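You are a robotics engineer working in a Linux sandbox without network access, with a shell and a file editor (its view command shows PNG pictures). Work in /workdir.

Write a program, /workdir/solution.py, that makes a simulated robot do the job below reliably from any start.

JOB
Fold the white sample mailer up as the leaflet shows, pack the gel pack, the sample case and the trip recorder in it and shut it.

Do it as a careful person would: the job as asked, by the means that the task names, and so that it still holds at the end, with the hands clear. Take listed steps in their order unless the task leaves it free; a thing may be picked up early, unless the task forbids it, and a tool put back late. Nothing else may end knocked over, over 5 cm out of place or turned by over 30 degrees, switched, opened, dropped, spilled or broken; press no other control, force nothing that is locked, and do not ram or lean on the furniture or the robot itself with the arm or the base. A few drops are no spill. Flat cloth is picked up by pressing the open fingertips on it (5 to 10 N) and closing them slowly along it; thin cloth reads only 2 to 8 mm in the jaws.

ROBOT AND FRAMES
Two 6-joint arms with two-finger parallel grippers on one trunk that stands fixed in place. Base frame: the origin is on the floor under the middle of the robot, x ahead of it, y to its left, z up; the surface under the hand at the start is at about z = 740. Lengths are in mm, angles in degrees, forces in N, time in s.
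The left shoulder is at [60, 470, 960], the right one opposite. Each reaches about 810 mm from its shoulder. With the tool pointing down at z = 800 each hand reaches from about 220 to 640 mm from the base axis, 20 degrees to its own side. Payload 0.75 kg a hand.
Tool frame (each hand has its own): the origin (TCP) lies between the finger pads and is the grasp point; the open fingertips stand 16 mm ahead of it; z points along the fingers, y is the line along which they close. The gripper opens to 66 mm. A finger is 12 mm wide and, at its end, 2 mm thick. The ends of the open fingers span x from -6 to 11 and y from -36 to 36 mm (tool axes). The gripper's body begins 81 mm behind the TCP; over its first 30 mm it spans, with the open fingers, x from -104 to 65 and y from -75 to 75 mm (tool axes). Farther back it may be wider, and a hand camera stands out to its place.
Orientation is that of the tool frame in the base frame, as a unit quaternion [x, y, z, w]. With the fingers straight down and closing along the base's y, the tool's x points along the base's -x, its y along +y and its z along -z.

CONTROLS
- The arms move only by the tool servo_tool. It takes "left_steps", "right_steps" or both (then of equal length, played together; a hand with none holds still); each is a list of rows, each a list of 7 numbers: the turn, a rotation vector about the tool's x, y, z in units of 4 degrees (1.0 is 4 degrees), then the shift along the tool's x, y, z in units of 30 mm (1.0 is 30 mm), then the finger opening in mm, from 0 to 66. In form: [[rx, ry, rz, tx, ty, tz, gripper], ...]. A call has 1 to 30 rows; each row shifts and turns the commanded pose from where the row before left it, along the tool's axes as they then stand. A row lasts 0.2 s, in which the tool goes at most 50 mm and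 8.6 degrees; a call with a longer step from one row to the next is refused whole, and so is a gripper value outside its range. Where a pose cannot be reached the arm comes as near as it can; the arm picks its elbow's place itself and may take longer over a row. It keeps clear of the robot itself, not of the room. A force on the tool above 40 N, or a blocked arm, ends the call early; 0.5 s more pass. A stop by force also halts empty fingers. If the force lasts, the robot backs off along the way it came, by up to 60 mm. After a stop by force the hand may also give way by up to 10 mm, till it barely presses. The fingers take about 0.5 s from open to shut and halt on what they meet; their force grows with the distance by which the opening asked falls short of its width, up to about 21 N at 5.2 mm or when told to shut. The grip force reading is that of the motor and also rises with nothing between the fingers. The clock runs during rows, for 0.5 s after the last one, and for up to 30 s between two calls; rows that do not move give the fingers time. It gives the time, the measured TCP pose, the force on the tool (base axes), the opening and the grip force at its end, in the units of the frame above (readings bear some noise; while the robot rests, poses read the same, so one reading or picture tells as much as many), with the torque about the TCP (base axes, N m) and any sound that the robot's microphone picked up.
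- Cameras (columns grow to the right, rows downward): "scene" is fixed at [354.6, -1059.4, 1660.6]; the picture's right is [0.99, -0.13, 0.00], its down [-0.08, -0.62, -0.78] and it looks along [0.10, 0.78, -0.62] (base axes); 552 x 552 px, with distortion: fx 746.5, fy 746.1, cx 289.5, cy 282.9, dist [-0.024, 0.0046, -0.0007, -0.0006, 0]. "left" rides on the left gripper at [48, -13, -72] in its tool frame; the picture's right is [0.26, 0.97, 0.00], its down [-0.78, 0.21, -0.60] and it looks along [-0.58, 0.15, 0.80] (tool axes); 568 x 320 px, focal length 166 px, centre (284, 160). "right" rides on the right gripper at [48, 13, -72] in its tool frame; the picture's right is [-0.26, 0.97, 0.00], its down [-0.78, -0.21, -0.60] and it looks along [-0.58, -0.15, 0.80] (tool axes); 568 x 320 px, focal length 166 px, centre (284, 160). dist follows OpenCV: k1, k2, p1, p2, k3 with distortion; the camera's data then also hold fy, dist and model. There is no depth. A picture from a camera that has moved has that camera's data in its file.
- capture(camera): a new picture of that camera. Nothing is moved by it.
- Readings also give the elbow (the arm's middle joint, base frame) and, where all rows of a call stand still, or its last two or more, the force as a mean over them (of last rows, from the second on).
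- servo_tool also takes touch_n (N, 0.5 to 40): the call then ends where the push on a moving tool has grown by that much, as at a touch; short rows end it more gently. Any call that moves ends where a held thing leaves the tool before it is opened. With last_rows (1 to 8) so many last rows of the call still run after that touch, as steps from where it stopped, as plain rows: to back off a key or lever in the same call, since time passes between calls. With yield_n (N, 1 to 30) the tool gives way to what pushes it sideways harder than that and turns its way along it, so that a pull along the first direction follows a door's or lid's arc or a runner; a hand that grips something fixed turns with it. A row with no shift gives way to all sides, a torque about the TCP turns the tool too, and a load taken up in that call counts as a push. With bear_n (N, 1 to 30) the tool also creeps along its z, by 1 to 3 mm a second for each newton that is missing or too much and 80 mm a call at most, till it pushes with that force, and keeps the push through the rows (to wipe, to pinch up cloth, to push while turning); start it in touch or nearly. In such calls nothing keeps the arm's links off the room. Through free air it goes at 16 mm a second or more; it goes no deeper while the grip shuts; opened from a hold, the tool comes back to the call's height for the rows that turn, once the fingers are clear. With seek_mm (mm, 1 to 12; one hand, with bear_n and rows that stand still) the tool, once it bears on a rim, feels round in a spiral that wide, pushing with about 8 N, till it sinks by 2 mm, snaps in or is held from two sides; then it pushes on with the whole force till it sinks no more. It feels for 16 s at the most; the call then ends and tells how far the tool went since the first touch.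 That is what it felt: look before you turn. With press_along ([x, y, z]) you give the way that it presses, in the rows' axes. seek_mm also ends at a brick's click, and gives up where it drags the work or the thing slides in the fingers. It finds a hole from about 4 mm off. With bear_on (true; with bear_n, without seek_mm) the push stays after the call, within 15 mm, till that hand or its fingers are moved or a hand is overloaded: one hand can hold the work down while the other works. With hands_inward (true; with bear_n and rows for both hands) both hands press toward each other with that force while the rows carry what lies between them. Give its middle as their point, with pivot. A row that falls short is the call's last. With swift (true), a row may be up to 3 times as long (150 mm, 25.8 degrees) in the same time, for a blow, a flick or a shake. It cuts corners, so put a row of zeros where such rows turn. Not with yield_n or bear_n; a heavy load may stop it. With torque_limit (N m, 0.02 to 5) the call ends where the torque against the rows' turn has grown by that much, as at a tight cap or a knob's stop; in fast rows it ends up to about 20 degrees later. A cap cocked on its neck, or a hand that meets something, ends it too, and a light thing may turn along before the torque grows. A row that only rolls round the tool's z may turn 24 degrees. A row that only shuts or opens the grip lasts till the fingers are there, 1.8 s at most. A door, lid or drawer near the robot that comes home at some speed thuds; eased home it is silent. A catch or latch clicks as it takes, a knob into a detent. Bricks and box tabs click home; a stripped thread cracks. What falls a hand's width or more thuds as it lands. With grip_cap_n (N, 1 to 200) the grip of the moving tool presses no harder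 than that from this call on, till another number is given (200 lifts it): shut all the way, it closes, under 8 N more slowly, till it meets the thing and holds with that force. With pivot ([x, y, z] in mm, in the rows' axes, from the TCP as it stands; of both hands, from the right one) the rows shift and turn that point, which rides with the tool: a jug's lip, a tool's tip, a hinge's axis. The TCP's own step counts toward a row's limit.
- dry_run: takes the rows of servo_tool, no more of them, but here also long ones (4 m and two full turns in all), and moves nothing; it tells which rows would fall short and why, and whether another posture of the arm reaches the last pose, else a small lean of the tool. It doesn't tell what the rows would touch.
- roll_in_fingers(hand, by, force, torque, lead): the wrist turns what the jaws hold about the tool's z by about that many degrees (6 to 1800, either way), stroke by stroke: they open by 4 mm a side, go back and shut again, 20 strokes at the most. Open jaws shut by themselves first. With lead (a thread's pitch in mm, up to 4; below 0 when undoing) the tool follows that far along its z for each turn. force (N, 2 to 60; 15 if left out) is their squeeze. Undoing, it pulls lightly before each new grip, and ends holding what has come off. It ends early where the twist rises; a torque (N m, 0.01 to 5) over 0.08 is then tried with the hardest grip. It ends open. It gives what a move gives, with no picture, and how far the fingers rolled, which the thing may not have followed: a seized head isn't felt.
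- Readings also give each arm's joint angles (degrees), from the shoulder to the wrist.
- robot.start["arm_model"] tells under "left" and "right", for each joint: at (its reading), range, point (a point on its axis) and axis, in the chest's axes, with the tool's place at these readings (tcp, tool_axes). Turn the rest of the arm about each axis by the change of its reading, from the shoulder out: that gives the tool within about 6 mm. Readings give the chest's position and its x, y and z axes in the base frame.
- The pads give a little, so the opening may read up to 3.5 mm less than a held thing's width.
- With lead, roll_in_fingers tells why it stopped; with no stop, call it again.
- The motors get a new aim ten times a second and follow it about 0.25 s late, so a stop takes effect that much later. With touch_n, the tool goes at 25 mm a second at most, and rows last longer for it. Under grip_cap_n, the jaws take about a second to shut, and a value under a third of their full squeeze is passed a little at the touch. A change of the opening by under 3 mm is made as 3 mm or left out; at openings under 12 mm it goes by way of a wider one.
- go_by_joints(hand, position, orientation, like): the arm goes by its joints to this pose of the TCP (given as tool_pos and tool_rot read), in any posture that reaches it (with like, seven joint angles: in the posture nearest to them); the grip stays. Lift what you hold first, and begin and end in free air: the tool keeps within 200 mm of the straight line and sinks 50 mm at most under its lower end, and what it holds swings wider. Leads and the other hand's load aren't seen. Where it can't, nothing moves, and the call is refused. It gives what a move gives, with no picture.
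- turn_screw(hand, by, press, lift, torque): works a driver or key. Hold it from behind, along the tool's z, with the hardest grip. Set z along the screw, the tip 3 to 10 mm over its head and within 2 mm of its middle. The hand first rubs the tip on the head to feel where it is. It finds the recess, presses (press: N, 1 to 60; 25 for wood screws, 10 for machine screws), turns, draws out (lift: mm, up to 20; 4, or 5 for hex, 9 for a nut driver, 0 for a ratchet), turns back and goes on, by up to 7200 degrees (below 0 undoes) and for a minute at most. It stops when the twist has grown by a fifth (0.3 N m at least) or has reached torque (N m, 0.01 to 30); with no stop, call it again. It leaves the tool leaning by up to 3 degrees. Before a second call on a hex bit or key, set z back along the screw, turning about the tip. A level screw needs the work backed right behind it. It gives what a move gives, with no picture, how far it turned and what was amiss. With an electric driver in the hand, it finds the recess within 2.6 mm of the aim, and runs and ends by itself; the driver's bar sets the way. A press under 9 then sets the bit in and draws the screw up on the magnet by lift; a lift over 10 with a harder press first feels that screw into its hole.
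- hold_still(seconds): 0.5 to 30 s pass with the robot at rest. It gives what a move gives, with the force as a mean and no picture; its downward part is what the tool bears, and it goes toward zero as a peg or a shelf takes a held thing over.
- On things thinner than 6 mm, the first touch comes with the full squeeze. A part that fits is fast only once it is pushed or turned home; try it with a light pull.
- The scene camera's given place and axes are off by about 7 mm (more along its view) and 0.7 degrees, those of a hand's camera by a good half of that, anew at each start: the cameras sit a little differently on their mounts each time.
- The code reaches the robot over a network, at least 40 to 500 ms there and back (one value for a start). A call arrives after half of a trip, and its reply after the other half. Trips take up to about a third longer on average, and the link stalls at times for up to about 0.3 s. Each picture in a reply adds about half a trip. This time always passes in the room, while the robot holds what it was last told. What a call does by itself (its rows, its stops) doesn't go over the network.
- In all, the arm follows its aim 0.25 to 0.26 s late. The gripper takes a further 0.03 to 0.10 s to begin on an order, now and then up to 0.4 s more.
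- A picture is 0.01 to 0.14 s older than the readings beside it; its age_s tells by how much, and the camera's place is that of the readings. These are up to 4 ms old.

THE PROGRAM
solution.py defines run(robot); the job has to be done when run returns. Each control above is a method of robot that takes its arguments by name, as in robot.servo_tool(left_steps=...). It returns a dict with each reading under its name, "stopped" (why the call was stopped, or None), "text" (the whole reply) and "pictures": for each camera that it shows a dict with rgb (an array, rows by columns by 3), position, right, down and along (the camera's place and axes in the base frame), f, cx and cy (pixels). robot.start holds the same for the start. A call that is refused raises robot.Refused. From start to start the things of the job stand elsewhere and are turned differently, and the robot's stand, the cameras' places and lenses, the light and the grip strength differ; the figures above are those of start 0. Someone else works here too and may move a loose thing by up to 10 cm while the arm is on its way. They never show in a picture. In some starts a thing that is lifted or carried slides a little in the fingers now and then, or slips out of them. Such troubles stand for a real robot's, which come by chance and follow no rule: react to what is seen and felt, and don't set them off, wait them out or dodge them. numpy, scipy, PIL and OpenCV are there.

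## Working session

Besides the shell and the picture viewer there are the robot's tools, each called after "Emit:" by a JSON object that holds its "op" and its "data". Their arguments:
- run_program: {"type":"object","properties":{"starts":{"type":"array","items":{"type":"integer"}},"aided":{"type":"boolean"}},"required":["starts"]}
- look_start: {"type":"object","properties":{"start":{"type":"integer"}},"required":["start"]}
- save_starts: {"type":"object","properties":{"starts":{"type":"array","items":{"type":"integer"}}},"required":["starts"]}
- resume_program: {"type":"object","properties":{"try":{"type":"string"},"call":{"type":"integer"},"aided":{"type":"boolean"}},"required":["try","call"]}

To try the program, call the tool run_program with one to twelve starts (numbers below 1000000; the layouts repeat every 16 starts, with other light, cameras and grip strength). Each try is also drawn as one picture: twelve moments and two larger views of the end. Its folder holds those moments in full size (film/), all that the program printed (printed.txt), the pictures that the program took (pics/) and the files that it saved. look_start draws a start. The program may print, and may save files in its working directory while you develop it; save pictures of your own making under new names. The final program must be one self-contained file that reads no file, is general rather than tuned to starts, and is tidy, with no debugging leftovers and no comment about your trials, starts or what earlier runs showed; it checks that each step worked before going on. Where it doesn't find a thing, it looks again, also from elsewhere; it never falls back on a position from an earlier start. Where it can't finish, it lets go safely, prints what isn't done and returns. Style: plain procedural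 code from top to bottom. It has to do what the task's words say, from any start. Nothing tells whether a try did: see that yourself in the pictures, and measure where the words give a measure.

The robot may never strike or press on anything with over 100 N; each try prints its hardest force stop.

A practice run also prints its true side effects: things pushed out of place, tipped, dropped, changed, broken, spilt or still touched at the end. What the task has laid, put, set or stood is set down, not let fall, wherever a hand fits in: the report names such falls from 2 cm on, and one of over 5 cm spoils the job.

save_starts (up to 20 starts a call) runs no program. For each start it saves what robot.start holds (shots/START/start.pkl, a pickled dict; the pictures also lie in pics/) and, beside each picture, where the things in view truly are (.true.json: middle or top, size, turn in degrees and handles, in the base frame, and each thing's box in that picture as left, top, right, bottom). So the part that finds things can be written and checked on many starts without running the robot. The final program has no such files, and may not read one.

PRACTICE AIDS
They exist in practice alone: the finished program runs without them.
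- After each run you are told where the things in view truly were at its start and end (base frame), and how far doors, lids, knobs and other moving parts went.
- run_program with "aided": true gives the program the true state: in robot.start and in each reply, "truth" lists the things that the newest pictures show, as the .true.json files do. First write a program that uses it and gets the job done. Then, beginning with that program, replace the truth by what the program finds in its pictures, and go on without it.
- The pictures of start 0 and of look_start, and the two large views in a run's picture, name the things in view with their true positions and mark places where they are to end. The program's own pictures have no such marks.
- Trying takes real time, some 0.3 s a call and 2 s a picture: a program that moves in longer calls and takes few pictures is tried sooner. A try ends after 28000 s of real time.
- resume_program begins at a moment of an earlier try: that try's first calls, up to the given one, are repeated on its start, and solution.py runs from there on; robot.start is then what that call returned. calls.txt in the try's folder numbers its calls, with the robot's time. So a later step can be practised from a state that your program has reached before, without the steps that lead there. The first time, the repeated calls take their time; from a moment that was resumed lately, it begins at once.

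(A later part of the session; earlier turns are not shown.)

```bash
cd /workdir; ls; wc -l src/*.py; cat src/a_core.py
```

```text
dev
mk.sh
pics
runs
shots
solution.py
src
start0
v
  391 src/a_core.py
  297 src/b_vision.py
  348 src/c_steps.py
    8 src/e.py
   63 src/z_dev.py
 1107 total
"""Folds the sample mailer, packs it and shuts it.

Lengths are in mm, angles in degrees, forces in N. Poses are 4 x 4 matrices.
The mailer's frame has its origin under the middle of the floor, X along the
front wall and Y toward the lid.
"""
import cv2
import numpy as np
from scipy.spatial.transform import Rotation

HANDS = ('left', 'right')
SIDE = {'left': 1, 'right': -1}
OTHER = {'left': 'right', 'right': 'left'}
TABLE = 740.0
EX, EY, EZ = np.eye(3)

S = {}  # what the program knows: the robot, its last reply, the arms, the mailer


class Trouble(Exception):
    """A step can't be finished."""


# ---------------------------------------------------------------- geometry

def sin(deg):
    return np.sin(np.radians(deg))


def cos(deg):
    return np.cos(np.radians(deg))


def wrap(deg, period=360):
    return (deg + period / 2) % period - period / 2


def unit(v):
    return np.array(v, float) / np.linalg.norm(v)


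def heading(v):
    return np.degrees(np.arctan2(v[1], v[0]))


def level(deg):
    return np.array([cos(deg), sin(deg), 0.0])


def turn(axis, deg):
    x, y, z = axis
    k = np.array([[0, -z, y], [z, 0, -x], [-y, x, 0]]) / np.linalg.norm(axis)
    return np.eye(3) + sin(deg) * k + (1 - cos(deg)) * k @ k


def turn_vector(R):
    return np.degrees(Rotation.from_matrix(R).as_rotvec())


def pose(R, p):
    T = np.eye(4)
    T[:3, :3], T[:3, 3] = R, p
    return T


def inverse(T):
    return pose(T[:3, :3].T, -T[:3, :3].T @ T[:3, 3])


def apply(T, points):
    return np.asarray(points, float) @ T[:3, :3].T + T[:3, 3]


def shifted(T, by):
    return pose(T[:3, :3], T[:3, 3] + by)


def twist(x, centre=(0, 0, 0)):
    """A shift x[:3] and a turn x[3:] about centre."""
    R = Rotation.from_rotvec(np.radians(x[3:6])).as_matrix()
    return pose(R, x[:3] + centre - R @ centre)


def difference(A, B):
    """The twist that leads from A to B, in A's axes."""
    D = inverse(A) @ B
    return np.r_[D[:3, 3], turn_vector(D[:3, :3])]


def axes(along, closing):
    """Tool axes with the fingers along one direction, closing along another."""
    z = unit(along)
    y = unit(closing - z * (z @ closing))
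    return np.column_stack([np.cross(y, z), y, z])


def placed(R, point, on_tool):
    """The tool pose that puts the tool's point on_tool at point."""
    return pose(R, np.asarray(point, float) - R @ np.asarray(on_tool, float))


def line(A, B, step=20, angle=5):
    """Poses from A (left out) to B."""
    d = difference(A, B)
    n = int(np.ceil(max(np.linalg.norm(d[:3]) / step, np.linalg.norm(d[3:]) / angle, 1)))
    return [A @ twist(d * (i + 1) / n) for i in range(n)]


# ---------------------------------------------------------------- the mailer's blank

def mirrored(points):
    return [(-x, y) for x, y in reversed(points)]


def both_halves(points):
    return points + mirrored(points)


def blank():
    """For each panel: its parent, a point and the axis of its crease, and its outline."""
    panels = {
        'floor': (None, (0, 0), (1, 0), both_halves([(91.5, -56.6), (91.5, 56.6)])),
        'front wall': ('floor', (0, -56.6), (-1, 0), both_halves([(92, -99.6), (92, -56.6)])),
        'wall top': ('front wall', (0, -99.6), (-1, 0), both_halves([(88.4, -106.6), (88.4, -99.6)])),
        'inner wall': ('wall top', (0, -106.6), (-1, 0), both_halves(
            [(32.5, -146), (35, -149), (66, -149), (68.5, -146), (86, -146), (88.4, -106.6)])),
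        'back wall': ('floor', (0, 56.6), (1, 0), both_halves([(92, 56.6), (92, 99.7)])),
        'lid': ('back wall', (0, 99.7), (1, 0), both_halves([(87, 99.7), (87, 202.7)])),
        'flap': ('lid', (0, 202.7), (1, 0), both_halves([(81.8, 202.7), (71.3, 236.6)]))}
    for s, name, flip in ((1, 'right ', list), (-1, 'left ', mirrored)):
        panels[name + 'side'] = ('floor', (91.5 * s, 0), (0, -s), flip(
            [(91.5, -53.3), (134.6, -53.3), (134.6, 53.3), (91.5, 53.3)]))
        panels[name + 'front ear'] = (name + 'side', (0, -53.3), (-1, 0), flip(
            [(94.5, -53.3), (94.5, -108.4), (123, -108.4), (132.3, -89), (132.5, -53.3)]))
        panels[name + 'back ear'] = (name + 'side', (0, 53.3), (1, 0), flip(
            [(94.5, 53.3), (132.5, 53.3), (132.4, 83), (122.5, 102.5), (94.5, 102.5)]))
        panels[name + 'wing'] = ('lid', (87 * s, 0), (0, -s), flip(
            [(87, 105.3), (95, 107), (101, 111.3), (112.5, 125), (122.2, 143), (122.2, 181), (87, 195.2)]))
    return panels


PANELS = blank()
CREASES = list(PANELS)[1:]
SLOT = [(31.8, -52), (31.8, -47.5), (68.7, -47.5), (68.7, -52)]
CARD = 3.0


# ---------------------------------------------------------------- what has to be estimated

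def unknowns():
    """Where each unknown lies in the estimate, and how far off it may be at first."""
    parts = {'mailer': [300, 300, 180], 'scene': [6, 6, 14, 0.6, 0.6, 0.6]}
    for hand in HANDS:
        parts[hand, 'joints'] = [1.2, 0.8, 0.8, 2.5, 2.5, 2.5]
        parts[hand, 'stand'] = [6, 4, 3, 0.4, 0.4, 0.1]
        parts[hand, 'camera'] = [4, 4, 8, 0.3, 0.3, 0.3]
        parts[hand, 'rest'] = [0.7, 0.7, 0.7, 0.15, 0.15, 0.15]
    parts.update({name: [0.1] for name in CREASES})
    ends = np.cumsum([len(v) for v in parts.values()])
    at = {key: np.arange(end - len(v), end) for (key, v), end in zip(parts.items(), ends)}
    return at, np.concatenate(list(parts.values()))


AT, SPREAD = unknowns()


def believe(key, value, spread):
    """Drops what was known of an unknown and takes a new guess for it."""
    at = AT[key]
    S['x'][at] = value
    S['P'][at, :] = S['P'][:, at] = 0
    S['P'][at, at] = np.square(spread)


def mailer(x=None):
    px, py, yaw = (S['x'] if x is None else x)[AT['mailer']]
    return pose(turn(EZ, yaw), [px, py, TABLE])


def angle_of(panel):
    return S['x'][AT[panel][0]]


def panel_poses(x):
    """What carries each panel from the flat blank to where it stands, in the mailer's frame."""
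    poses = {'floor': np.eye(4)}
    for name in CREASES:
        parent, point, axis, _ = PANELS[name]
        R, p = turn([*axis, 0], x[AT[name][0]]), np.array([*point, CARD / 2])
        poses[name] = poses[parent] @ pose(R, p - R @ p)
    return poses


def given_pose(picture):
    R = np.column_stack([picture['right'], picture['down'], picture['along']])
    return pose(Rotation.from_matrix(R).as_matrix(), picture['position'])


# ---------------------------------------------------------------- arms

JOINTS = [0, 1, 3, 4, 5, 6]
LOWEST = np.array([-170, -100, 8, -165, 10, -170])
HIGHEST = np.array([170, 68, 170, 165, 122, 170])
FRICTION = np.array([0.14, 0.68, 0.43, 0.2, 0.22, 0.1])     # degrees of lag
STIFFNESS = np.array([1350, 4600, 6000, 700, 1850, 400])    # N mm per degree
DROOP = np.array([0, -0.15, 0, 0, 0, 0])
CHEST = np.array([0, 0, 960.0])


def forward(hand, q):
    """The tool's pose by the arm's model, and its change per degree of each joint."""
    model = S[hand]['model']
    R, t, columns = np.eye(3), CHEST, []
    for angle, k in zip(q, JOINTS):
        axis, point = unit(model['axis'][k]), np.array(model['point'][k])
        columns.append((R @ axis, R @ point + t))
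        Q = turn(axis, angle - model['at'][k])
        t, R = t + R @ (point - Q @ point), R @ Q
    T = pose(R @ S[hand]['tool axes'], R @ model['tcp'] + t)
    a, p = np.array(columns).transpose(1, 0, 2)
    return T, np.vstack([np.radians(np.cross(a, T[:3, 3] - p).T), a.T])


def shoulder(hand):
    return CHEST + S[hand]['model']['point'][1]


def backward(hand, T, q):
    """Joint angles near q for a pose by the model, and how far they miss it."""
    q, weight = np.array(q, float), np.array([1, 1, 1, 3.5, 3.5, 3.5])
    for _ in range(30):
        C, J = forward(hand, q)
        miss = weight * np.r_[T[:3, 3] - C[:3, 3], turn_vector(T[:3, :3] @ C[:3, :3].T)]
        if np.linalg.norm(miss) < 0.02:
            break
        J = J * weight[:, None]
        step = np.linalg.solve(J.T @ J + 1e-3 * np.eye(6), J.T @ miss)
        q += step * min(1, 25 / np.abs(step).max())
    return q, np.linalg.norm(miss)


def true_pose(hand, q, x=None):
    """Where the tool truly is at these joint readings, by the estimate x."""
    x = S['x'] if x is None else x
    return (twist(x[AT[hand, 'stand']], shoulder(hand)) @ forward(hand, q + x[AT[hand, 'joints']])[0]
            @ twist(x[AT[hand, 'rest']]))


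def joints_for(hand, T, near):
    """The joint readings at which the tool truly is at T, or None."""
    stand, offsets, rest = (S['x'][AT[hand, part]] for part in ('stand', 'joints', 'rest'))
    q, miss = backward(hand, inverse(twist(stand, shoulder(hand))) @ T @ inverse(twist(rest)), near + offsets)
    q = q - offsets
    return q if miss < 0.5 and np.all(q > LOWEST) and np.all(q < HIGHEST) else None


def posture_for(hand, T):
    """Joint readings for T with the elbow up and the wrist bent down, or None."""
    wrist = T[:3, 3] - 200 * T[:3, 2] - shoulder(hand)
    if np.linalg.norm(wrist) > 604:
        return None
    for roll in (0, 120, -120):
        seed = np.array([-SIDE[hand] * heading(wrist), 20, 80, 0, 70, roll])
        q = joints_for(hand, T, seed)
        if q is not None:
            return q
    return None


def read_pose(hand):
    reply = S['reply']
    return pose(Rotation.from_quat(reply[hand + '_tool_rot']).as_matrix(), reply[hand + '_tool_pos'])


def read_joints(hand):
    return backward(hand, read_pose(hand), np.array(S['reply'][hand + '_joint angles'])[JOINTS])[0]


def where(hand, on_tool=None):
    """The tool's pose as it stands, or the place of a point of it."""
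    T = true_pose(hand, read_joints(hand))
    return T if on_tool is None else apply(T, on_tool)


def aim(hand):
    """The pose that the hand was last sent to."""
    return true_pose(hand, S[hand]['q'])


def begin(robot):
    S.update(robot=robot, reply=robot.start, x=np.zeros(len(SPREAD)), P=np.diag(SPREAD ** 2))
    for hand in HANDS:
        model = robot.start['arm_model'][hand]
        S[hand] = {'model': model, 'gap': 66.0, 'force': np.zeros(3), 'trips': 0,
                   'tool axes': Rotation.from_matrix(np.array(model['tool_axes']).T).as_matrix()}
        S[hand].update(command=read_pose(hand), q=read_joints(hand),
                       mount=inverse(read_pose(hand)) @ given_pose(robot.start['pictures'][hand]))


def give(hand, q, force):
    """How far the joints give when the fingertips press with that force."""
    return np.degrees(forward(hand, q)[1][:3].T @ force) / STIFFNESS


def drive(plans, rest=2, lead=1):
    """Plays, for each hand, a list of (joint readings, force to press with, finger gap).

    The joints are soft, so each command leads by what friction and that force
    take. Returns False if the robot stopped the move.
    """
    commands = {}
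    count = max(len(plan) for plan in plans.values()) + rest
    for hand, plan in plans.items():
        arm, sense, commands[hand] = S[hand], np.zeros(6), []
        for i in range(count):
            q, force, gap = plan[min(i, len(plan) - 1)]
            push, before = give(hand, q, force), give(hand, arm['q'], arm['force'])
            sense = np.clip(sense + (q + push - arm['q'] - before) / 0.08, -1, 1) * (i < count - 1 or rest == 0)
            commands[hand].append((forward(hand, q + lead * FRICTION * sense + DROOP + push)[0], gap))
            arm.update(q=q, force=force, gap=gap)
    rows = {hand: [] for hand in plans}
    for i in range(count):
        parts = max(len(line(S[hand]['command'], commands[hand][i][0], 48, 8.4)) for hand in plans)
        for hand in plans:
            T, gap = commands[hand][i]
            for left in range(parts, 0, -1):
                d = difference(S[hand]['command'], T) / left
                rows[hand].append([*map(float, np.r_[d[3:] / 4, d[:3] / 30]), float(gap)])
                S[hand]['command'] = S[hand]['command'] @ twist(d)
    for i in range(0, len(rows[hand]), 30):
        S['reply'] = S['robot'].servo_tool(**{h + '_steps': r[i:i + 30] for h, r in rows.items()})
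        if S['reply']['stopped']:
            for hand in HANDS:
                S[hand].update(command=read_pose(hand), q=read_joints(hand), force=np.zeros(3), trips=0)
            return False
    return True


def take_bearings(hand):
    """At rest in free air, corrects the tally of the commands by where the arm has got to."""
    arm = S[hand]
    arm['trips'] = arm.get('trips', 0) + 1
    miss = difference(forward(hand, arm['q'])[0], read_pose(hand))
    if np.linalg.norm(miss[:3]) > 4: print('   miss', hand, miss)
    arm['command'] = arm['command'] @ twist(miss * max(1 / arm['trips'], 0.4))


def plan_for(hand, poses, force=(0, 0, 0), gap=None):
    """A plan through the poses; force and gap are one value or one for each pose."""
    forces = np.broadcast_to(np.array(force, float), (len(poses), 3))
    gaps = np.broadcast_to(S[hand]['gap'] if gap is None else gap, len(poses))
    q, plan = S[hand]['q'], []
    for T, f, g in zip(poses, forces, gaps):
        q = joints_for(hand, T, q)
        if q is None:
            raise Trouble(f'the {hand} hand does not reach {T[:3, 3].round()}')
        plan.append((q, f, g))
    return plan


def follow(hand, poses, force=(0, 0, 0), gap=None, rest=2):
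    return drive({hand: plan_for(hand, poses, force, gap)}, rest)


def move(hand, T, force=(0, 0, 0), gap=None, step=20, rest=2):
    return follow(hand, line(aim(hand), T, step), force, gap, rest)


def travel(goals, gaps=None):
    """Swings one hand or both through free air, joint by joint, to their goal poses."""
    plans = {}
    for hand, T in goals.items():
        q0, q1 = S[hand]['q'], posture_for(hand, T)
        if q1 is None:
            raise Trouble(f'the {hand} hand does not reach {T[:3, 3].round()}')
        gap = (gaps or {}).get(hand, S[hand]['gap'])
        marks = [true_pose(hand, q) for q in np.linspace(q0, q1, 6)]
        size = np.sum([np.abs(np.linalg.norm(difference(A, B).reshape(2, 3), axis=1))
                       for A, B in zip(marks, marks[1:])], axis=0)
        n = int(max(size[0] / 30, size[1] / 5.5)) + 2
        plans[hand] = []
        for share in (1 - cos(np.linspace(0, 180, n + 1)[1:])) / 2:
            q = q0 + (q1 - q0) * share
            C = true_pose(hand, q)
            sag = marks[0][2, 3] + (T[2, 3] - marks[0][2, 3]) * share - C[2, 3]
            raised = joints_for(hand, shifted(C, sag * EZ), q) if sag > 1 else None
            plans[hand].append((q if raised is None else raised, np.zeros(3), gap))
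    if not drive(plans):
        raise Trouble('an arm met something on its way')
    for hand in goals:
        take_bearings(hand)
```

```bash
cd /workdir; cat src/c_steps.py
```

```text
# ---------------------------------------------------------------- looking

TIP = np.array([4, 0, 16.0])    # between the fingertips, in the tool's frame


def pointing(hand, target, distance, tilt, swing=0, roll=0):
    """A pose that points at target, leaning away from the hand's own shoulder."""
    way = heading(target - shoulder(hand)) + SIDE[hand] * swing
    along = level(way) * sin(tilt) - EZ * cos(tilt)
    return pose(axes(along, level(way + 90)) @ turn(EZ, SIDE[hand] * roll), target - along * distance)


def parked(hand):
    return pointing(hand, np.array([400, SIDE[hand] * 250, TABLE]), 200, 25, -10, -90)


def park(*hands):
    travel({hand: parked(hand) for hand in hands}, {hand: 66 for hand in hands})


def calibrate():
    """Finds the blank, and learns from pictures of it where the hands truly are."""
    believe('mailer', [400, 0, 0], SPREAD[AT['mailer']])
    if not locate(view_of('scene', S['robot'].start['pictures']['scene']), 210, 180):
        raise Trouble('the mailer is not to be seen')
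    for hand in HANDS:
        find_fingers(view_of(hand, S['robot'].start['pictures'][hand]))
    park(*HANDS)
    for hand in HANDS:
        far = 45
        for nearer, *stance in ((0, 220, 25, 0, 0), (60, 130, 10, 0, -70), (50, 120, 45, -40, -90), (60, 120, 20, 20, 60)):
            middle = apply(mailer(), [0, 44, 0])
            T = pointing(hand, middle + nearer * level(heading(shoulder(hand) - middle)), *stance)
            if posture_for(hand, T) is not None:
                travel({hand: T})
                if locate(take(hand), far, 9):
                    far = 0
        park(hand)


def look(hand, far=0, swing=0):
    return locate(take(hand), far, swing)


def unsettle(mm, degrees):
    """Allows for the mailer having shifted by so much."""
    at = AT['mailer']
    S['P'][at, at] += np.square([mm, mm, degrees])


# ---------------------------------------------------------------- holding and sliding the mailer

MIDDLE = np.array([0, 44, 0.0])     # of the flat blank


def pressing(hand, point):
    """The pose in which the shut fingertips touch point, leaning toward their own shoulder."""
    tilt = np.interp(np.linalg.norm((point - shoulder(hand))[:2]), [520, 600, 670], [25, 30, 34])
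    R = pointing(hand, point, 0, tilt, -10, -90)[:3, :3]
    return placed(R, point, TIP + 2 * np.sign(-R[2, 1]) * EY)


def press_down(goals, newtons):
    """Brings the shut fingertips over their goals, sets them down and presses."""
    travel({hand: shifted(T, 70 * EZ) for hand, T in goals.items()}, {hand: 0 for hand in goals})
    heights, forces = [52, 34, 18, 8, 4, 1, 0, 0, 0], newtons * np.array([0, 0, 0, 0, 0, 0.1, 0.4, 0.7, 1])
    drive({hand: plan_for(hand, [shifted(T, z * EZ) for z in heights], np.outer(-forces, EZ))
           for hand, T in goals.items()})


def let_up(*hands, by=80):
    """Eases off what the hands press with and lifts them straight up."""
    heights = np.r_[0, 0, 3, np.arange(10, by, 20), by]
    drive({hand: plan_for(hand, [shifted(where(hand), z * EZ) for z in heights],
                          np.outer(np.arange(len(heights)) == 0, S[hand]['force'] / 2)) for hand in hands})


def slide_stroke(shift, swing):
    """With a fingertip of each hand on the flat blank, shifts its middle and turns it about that."""
    B = mailer()
    middle = apply(B, MIDDLE) + CARD * EZ
    shares = np.linspace(0, 1, int(max(np.linalg.norm(shift) / 10, abs(swing) / 5, 3)) + 1)
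    tracks = {hand: np.array([middle + shift * s + 88 * level(90 * SIDE[hand] + swing * (s - 0.5)) for s in shares])
              for hand in HANDS}
    press_down({hand: pressing(hand, track[0]) for hand, track in tracks.items()}, 6)
    before = [where(hand, TIP) for hand in HANDS]
    plans = {}
    for hand, track in tracks.items():
        drag = [3 * unit(b - a) for a, b in zip(track, track[1:])] + [np.zeros(3)]
        plans[hand] = plan_for(hand, [pressing(hand, p) for p in [*track[1:], track[-1]]], np.array(drag) - 6 * EZ)
    drive(plans)
    after = [where(hand, TIP) for hand in HANDS]
    for h in HANDS: sh(h, TIP, 'slid')
    let_up(*HANDS, by=120)
    R = turn(EZ, heading(after[0] - after[1]) - heading(before[0] - before[1]))
    moved = placed(R, np.mean(after, 0), np.mean(before, 0)) @ B
    believe('mailer', [*moved[:2, 3], heading(moved[:3, 0])], [30, 30, 15])


def lay_blank(goal):
    """Slides and turns the flat blank until it lies at goal."""
    for _ in range(7):
        shift = apply(goal, MIDDLE) - apply(mailer(), MIDDLE)
        swing = wrap(heading(goal[:3, 0]) - heading(mailer()[:3, 0]))
        if np.linalg.norm(shift) < 12 and abs(swing) < 6:
            return
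        slide_stroke(shift, 0 if np.linalg.norm(shift) > 70 else swing / np.ceil(abs(swing) / 70))
        print('exp', S['x'][AT['mailer']])
        if not (look('left', 60, 24) or look('right', 60, 24)):
            raise Trouble('the mailer is not to be seen')
        print('seen', S['x'][AT['mailer']], tbox())
    raise Trouble('the blank does not slide to where it can be folded')


# ---------------------------------------------------------------- one hand holds, the other works

HOLD = 20


def hold(hand, x, y):
    """Presses the mailer to the table at this place of it."""
    press_down({hand: pressing(hand, apply(mailer(), [x, y, CARD]))}, HOLD)
    sh(hand, TIP, 'hold')


def braced(hand, plan, rest=2, lead=1):
    """Plays one hand's plan while the other one bears against it."""
    other = OTHER[hand]
    forces = [-0.8 * force * [1, 1, 0] - HOLD * EZ for _, force, _ in plan]
    return drive({hand: plan, other: [(S[other]['q'], force, 0) for force in forces]}, rest, lead)


def work(hand, poses, forces=(0, 0, 0), gap=None, rest=2):
    return braced(hand, plan_for(hand, poses, forces, gap), rest)


# ---------------------------------------------------------------- folding a lying panel

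SPREAD_GAP = 28
CREASE_TORQUE = 260     # N mm


def crease_frame(panel, along):
    """A frame on the panel's crease, so far along it: x points out over the flat panel, z up."""
    _, point, axis, outline = PANELS[panel]
    out = np.array([-axis[1], axis[0], 0.0])
    origin = np.array([*point, CARD / 2]) + along * np.abs([*axis, 0])
    width = max((np.array([*p, 0]) - origin) @ out for p in outline)
    return mailer() @ pose(np.column_stack([out, np.cross(EZ, out), EZ]), origin), width


def folding(hand, C, u, z, lean):
    """The pose in which the lower fingertip's inner edge lies u out from the crease and z over it."""
    R = C[:3, :3] @ axes([-cos(lean), 0, -sin(lean)], -SIDE[hand] * EZ)
    return placed(R, apply(C, [u, 0, z]), lower_tip(R))


def lower_tip(R):
    return TIP - np.sign(R[2, 1]) * SPREAD_GAP / 2 * EY


def touch_edge(hand, C, width, under, push, lean):
    """Sets the fingertip on the table and swings it, by the waist alone, against the panel's edge."""
    out, T = C[:3, 0], folding(hand, C, width - under, -1.5, lean)
    q = plan_for(hand, line(aim(hand), T))[-1][0]
    sweep = forward(hand, q)[1][:3, 0]
    sweep, waist = sweep / (sweep @ -out), np.eye(6)[0] / (sweep @ -out)
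    landing = true_pose(hand, q - waist * (under + 3.5))
    way = line(aim(hand), shifted(landing, 16 * EZ)) + [shifted(landing, z * EZ) for z in (9, 4, 1, 0, 0, 0)]
    work(hand, way, np.outer([0] * (len(way) - 1) + [-2], EZ), SPREAD_GAP)
    u, _, z = apply(inverse(C), where(hand, lower_tip(T)))
    q, short = joints_for(hand, shifted(landing, max(z + 1.5, 0) * EZ), S[hand]['q']), u - width + under
    plan = [(q + waist * short * a, 6 * b * unit(sweep) - EZ, SPREAD_GAP) for a, b in ((0.5, 0), (1, 0.3), (1, 1))]
    plan += [(q + waist * short, -out * push * b - 0.3 * push * EZ, SPREAD_GAP) for b in (0.6, 0.8, 1)]
    braced(hand, plan, rest=0, lead=0); sh(hand, lower_tip(T), 'push', C)


def break_crease(hand, C, width, angle=25):
    """Swings the panel's edge up by friction, far enough for a finger to fit under it afterward."""
    out, lift = C[:3, 0], CREASE_TORQUE / width
    push = max(1.5 * lift + 1, 7)
    touch_edge(hand, C, width, 1, push, 74)
    up, on = EZ * cos(angle / 2) - out * sin(angle / 2), lower_tip(aim(hand))
    start, force = where(hand, on), lift * up - push * (out * cos(angle / 2) + EZ * sin(angle / 2))
    rise = short = width * sin(angle)
    for _ in range(4):
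        shares = np.linspace(0, 1, int(short / width * 15) + 2)
        work(hand, [shifted(aim(hand), short * k * up) for k in shares],
             [S[hand]['force'] + min(2 * k, 1) * (force - S[hand]['force']) for k in shares], rest=0)
        sh(hand, on, 'lift', C)
        short = rise - (where(hand, on) - start) @ up
        if short < 0.08 * width or S['reply'][hand + '_grip_force'] < 1.5:
            break
    T = where(hand)
    work(hand, [shifted(T, d * out - z * up) for d, z in ((0, 0), (0, 4), (5, 4), (10, 4), (16, 4))],
         np.outer([0.6, 0.2, 0, 0, 0], force))


def fold_over(hand, C, width, start, end, edge=None):
    """Gets the fingertip under the panel's edge and carries the panel over its crease."""
    out = C[:3, 0]
    angles = np.r_[2, 6, np.linspace(11, end, int(end / 7.5))]
    radii = width - np.interp(angles + start, [0, 40], [4, 9])
    poses = [folding(hand, C, r * cos(a) + 1.5 * sin(a), r * sin(a) - 1.5 * cos(a), 50) for a, r in zip(angles, radii)]
    forces = np.array([0.75 * CREASE_TORQUE / r * np.clip((a + 20 - start) / 32, 0, 1) * (EZ * cos(a) - out * sin(a))
                       - np.interp(a + 3 * start, [10, 50], [160 / width, 0]) * (out * cos(a) + EZ * sin(a))
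                       for a, r in zip(angles, radii)])
    if start < 15:
        touch_edge(hand, C, edge or width, 4, 7, 50)
    else:
        work(hand, line(aim(hand), folding(hand, C, width + 8, 4, 50), 12))
    for part in (slice(0, 7), slice(7, None)):
        work(hand, poses[part], forces[part], rest=0); sh(hand, lower_tip(poses[0]), 'arc%d' % angles[part][-1], C)
    back = poses[:len(poses) // 2:-2] + [folding(hand, C, u, z, 50) for u, z in ((15, width - 5), (30, width + 10), (35, 80))]
    work(hand, poses[-1:] + back, np.outer(np.arange(len(back) + 1) == 0, forces[-1] / 2)); sh(hand, tag='off')


def fold_panel(hand, panel, along, end):
    C, width = crease_frame(panel, along)
    travel({hand: folding(hand, C, width + 10, 70, 74)}, {hand: SPREAD_GAP})
    if angle_of(panel) < 15:
        break_crease(hand, C, width)
    fold_over(hand, C, width, angle_of(panel), end)


# ---------------------------------------------------------------- folding an ear

def fold_ear(hand, ear, end=154):
    """Takes the ear of a standing side from above and turns it round to the inside."""
    side, (_, y), _, outline = PANELS[ear]
    T = mailer() @ panel_poses(S['x'])[side]
    s, e = np.sign(PANELS[side][1][0]), np.sign(y)
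    hinge, ahead, inward, up = apply(T, [s * (91.5 + 23), y, CARD / 2]), e * T[:3, 1], T[:3, 2], s * T[:3, 0]
    radius = max(abs(p[1] - y) for p in outline) - 11

    def grip(a):
        along = ahead * cos(a) + inward * sin(a)
        return placed(axes(-up, np.cross(up, along)), hinge + radius * along, TIP)

    travel({hand: shifted(grip(0), 50 * up)}, {hand: 28})
    work(hand, line(aim(hand), grip(0), 12))
    work(hand, [grip(0)], gap=0)
    work(hand, [grip(a) for a in np.linspace(0, end, 21)[1:]]); sh(hand, TIP, 'ear')
    work(hand, [grip(a) for a in np.linspace(end, 80, 10)])
    work(hand, [shifted(grip(80), z * up) for z in (0, 0, 0, 10, 30, 50)], gap=20); sh(hand, TIP, 'off')


# ---------------------------------------------------------------- turning the half-folded mailer

def carry_by_side(hand, side, goal):
    """Takes a standing side from above, and sets the mailer down at goal."""
    s, T = np.sign(PANELS[side][1][0]), panel_poses(S['x'])[side]
    up, B = s * T[:3, 0], mailer()
    swing = wrap(heading(goal[:3, 0]) - heading(B[:3, 0]))
    shares = np.linspace(0, 1, int(max(abs(swing) / 5, np.linalg.norm(goal[:3, 3] - B[:3, 3]) / 12, 2)) + 1)
    middles = apply(B, MIDDLE), apply(goal, MIDDLE)
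    places = [placed(turn(EZ, swing * k) @ B[:3, :3], middles[0] * (1 - k) + middles[1] * k, MIDDLE) for k in shares]
    grips = [placed(axes(-up, sign * T[:3, 2]), apply(T, [s * (91.5 + 15), 10, CARD / 2]), TIP) for sign in (1, -1)]
    grip = min(grips, key=lambda G: strain(hand, [P @ G for P in places]))
    travel({hand: shifted(B @ grip, 55 * B[:3, :3] @ up)}, {hand: 28})
    move(hand, B @ grip, step=12)
    follow(hand, [B @ grip], gap=0); sh(hand, TIP, 'grip')
    follow(hand, [shifted(P @ grip, 2 * EZ) for P in places] + [goal @ grip]); sh(hand, TIP, 'carried')
    moved = where(hand) @ inverse(grip)
    follow(hand, [shifted(goal @ grip, z * goal[:3, :3] @ up) for z in (0, 0, 0, 10, 30, 55)], gap=24)
    believe('mailer', [*moved[:2, 3], heading(moved[:3, 0])], [6, 6, 4])


def strain(hand, poses):
    """How far the wrist rolls from its middle on the way through the poses."""
    q, worst = posture_for(hand, poses[0]), 0
    for T in poses:
        q = None if q is None else joints_for(hand, T, q)
        worst = max(worst, 999 if q is None else abs(q[5]))
    return worst


# ---------------------------------------------------------------- rolling the front wall

def between(keys, step):
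    """Rows that lead through the keys in even steps."""
    keys = np.array(keys, float)
    marks = np.r_[0, np.cumsum(np.maximum(np.abs(np.diff(keys, axis=0)).sum(1) / step, 1))]
    return np.array([np.interp(np.linspace(0, marks[-1], int(marks[-1]) + 1), marks, column) for column in keys.T]).T


def rolled(front, top, inner):
    """The wall top's crease and the inner wall's edge: so far out from the front wall's crease and so far over it."""
    ways = [level(a)[:2] for a in np.cumsum([front, top, inner])]
    return 43 * ways[0], 43 * ways[0] + 7 * ways[1] + 39.4 * ways[2]


def rolling(hand, C, spot, lean, gap):
    """The pose in which the far finger's tip is at spot, out from the front wall's crease and over it."""
    R = folding(hand, C, 0, 0, lean)[:3, :3]
    return placed(R, apply(C, [spot[0], 0, spot[1]]), TIP - np.sign(R[:, 1] @ C[:3, 0]) * (gap / 2 + 1) * EY)


def curl_front(hand, C):
    """Curls the front wall up by its edge, so that the inner wall comes down on the ears from above."""
    poses, forces, gaps = [], [], []
    rows = between([[5, 4, 1], [12, 10, 6], [18, 19, 12], [22, 45, 12], [30, 70, 12], [55, 85, 12], [75, 86, 12], [85, 86, 14]], 7)
    for front, top, inner in rows:
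        crease, edge = rolled(front, top, inner)
        angle = front + top + inner
        spot = edge - 9 * level(max(angle, 78))[:2] + 2.5 * level(angle - 90)[:2]
        torques = CREASE_TORQUE * np.clip([(front - 5) / 12, (top - 4) / 12], 0, 1)
        touch = edge if angle < 78 else spot
        f = np.linalg.solve([[-arm[1], arm[0]] for arm in (touch, touch - crease)], torques)
        f *= min(1, 14 / (np.linalg.norm(f) + 1e-6))
        gaps.append(np.interp(angle, [90, 130], [0, 46]))
        poses.append(rolling(hand, C, spot, 54, gaps[-1]))
        forces.append(f[0] * C[:3, 0] + f[1] * EZ)
    work(hand, line(aim(hand), shifted(poses[0], 12 * C[:3, 0] + 20 * EZ)), gap=0)
    work(hand, line(aim(hand), shifted(poses[0], 12 * C[:3, 0]), 8))
    work(hand, line(aim(hand), poses[0], 4), -2 * C[:3, 0]); sh(hand, TIP, 'at')
    for i in range(0, len(poses), 3):
        work(hand, poses[i:i + 3], forces[i:i + 3], gaps[i:i + 3], rest=0); sh(hand, TIP, 'curl %d %d' % tuple(rows[i:i + 3][-1, :2]))


def tuck_inner_wall(hand, C):
    """The far finger turns the inner wall down while the near one backs the front wall."""
    poses, forces, gaps = [], [], []
    rows = between([[86, 86, 14, 54], [87, 88, 14, 90], [90, 90, 30, 90], [90, 90, 88, 90]], 7)
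    for front, top, inner, lean in rows:
        angle = front + top + inner
        spot = rolled(front, top, inner)[1] - 10 * level(angle)[:2] + 2.5 * level(angle - 90)[:2]
        gap = np.interp(lean, [60, 90], [46, 0.5 - spot[0]])
        poses.append(rolling(hand, C, spot, lean, gap))
        forces.append(11 * cos(angle) * EZ)
        gaps.append(gap - np.interp(inner, [15, 50], [0, 3]))
    for i in range(0, len(poses), 3):
        follow(hand, poses[i:i + 3], forces[i:i + 3], gaps[i:i + 3], rest=0); sh(hand, TIP, 'tuck%d %d' % (rows[i:i + 3][-1, 2], S['reply'][hand + '_finger_gap']))
    follow(hand, poses[-1:] * 3, gap=0); sh(hand, TIP, 'pinch %d' % S['reply'][hand + '_finger_gap'])
    follow(hand, poses[-1:] * 3, gap=30); sh(hand, TIP, 'open')
    follow(hand, [shifted(poses[-1], z * EZ) for z in (10, 30, 50, 70)]); sh(hand, TIP, 'off')


def roll_front(hand):
    C, other = crease_frame('front wall', 0)[0], OTHER[hand]
    hold(other, 0, 30)
    travel({hand: folding(hand, C, 100, 70, 74)}, {hand: SPREAD_GAP})
    break_crease(hand, C, 89.4, 38); mark('front')
    curl_front(hand, C)
    follow(other, [shifted(where(other), z * EZ - d * C[:3, 0]) for z, d in ((0, 0), (0, 0), (5, 0), (20, 10), (40, 25), (60, 50), (70, 80))]); mark('curled')
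    tuck_inner_wall(hand, C)
```

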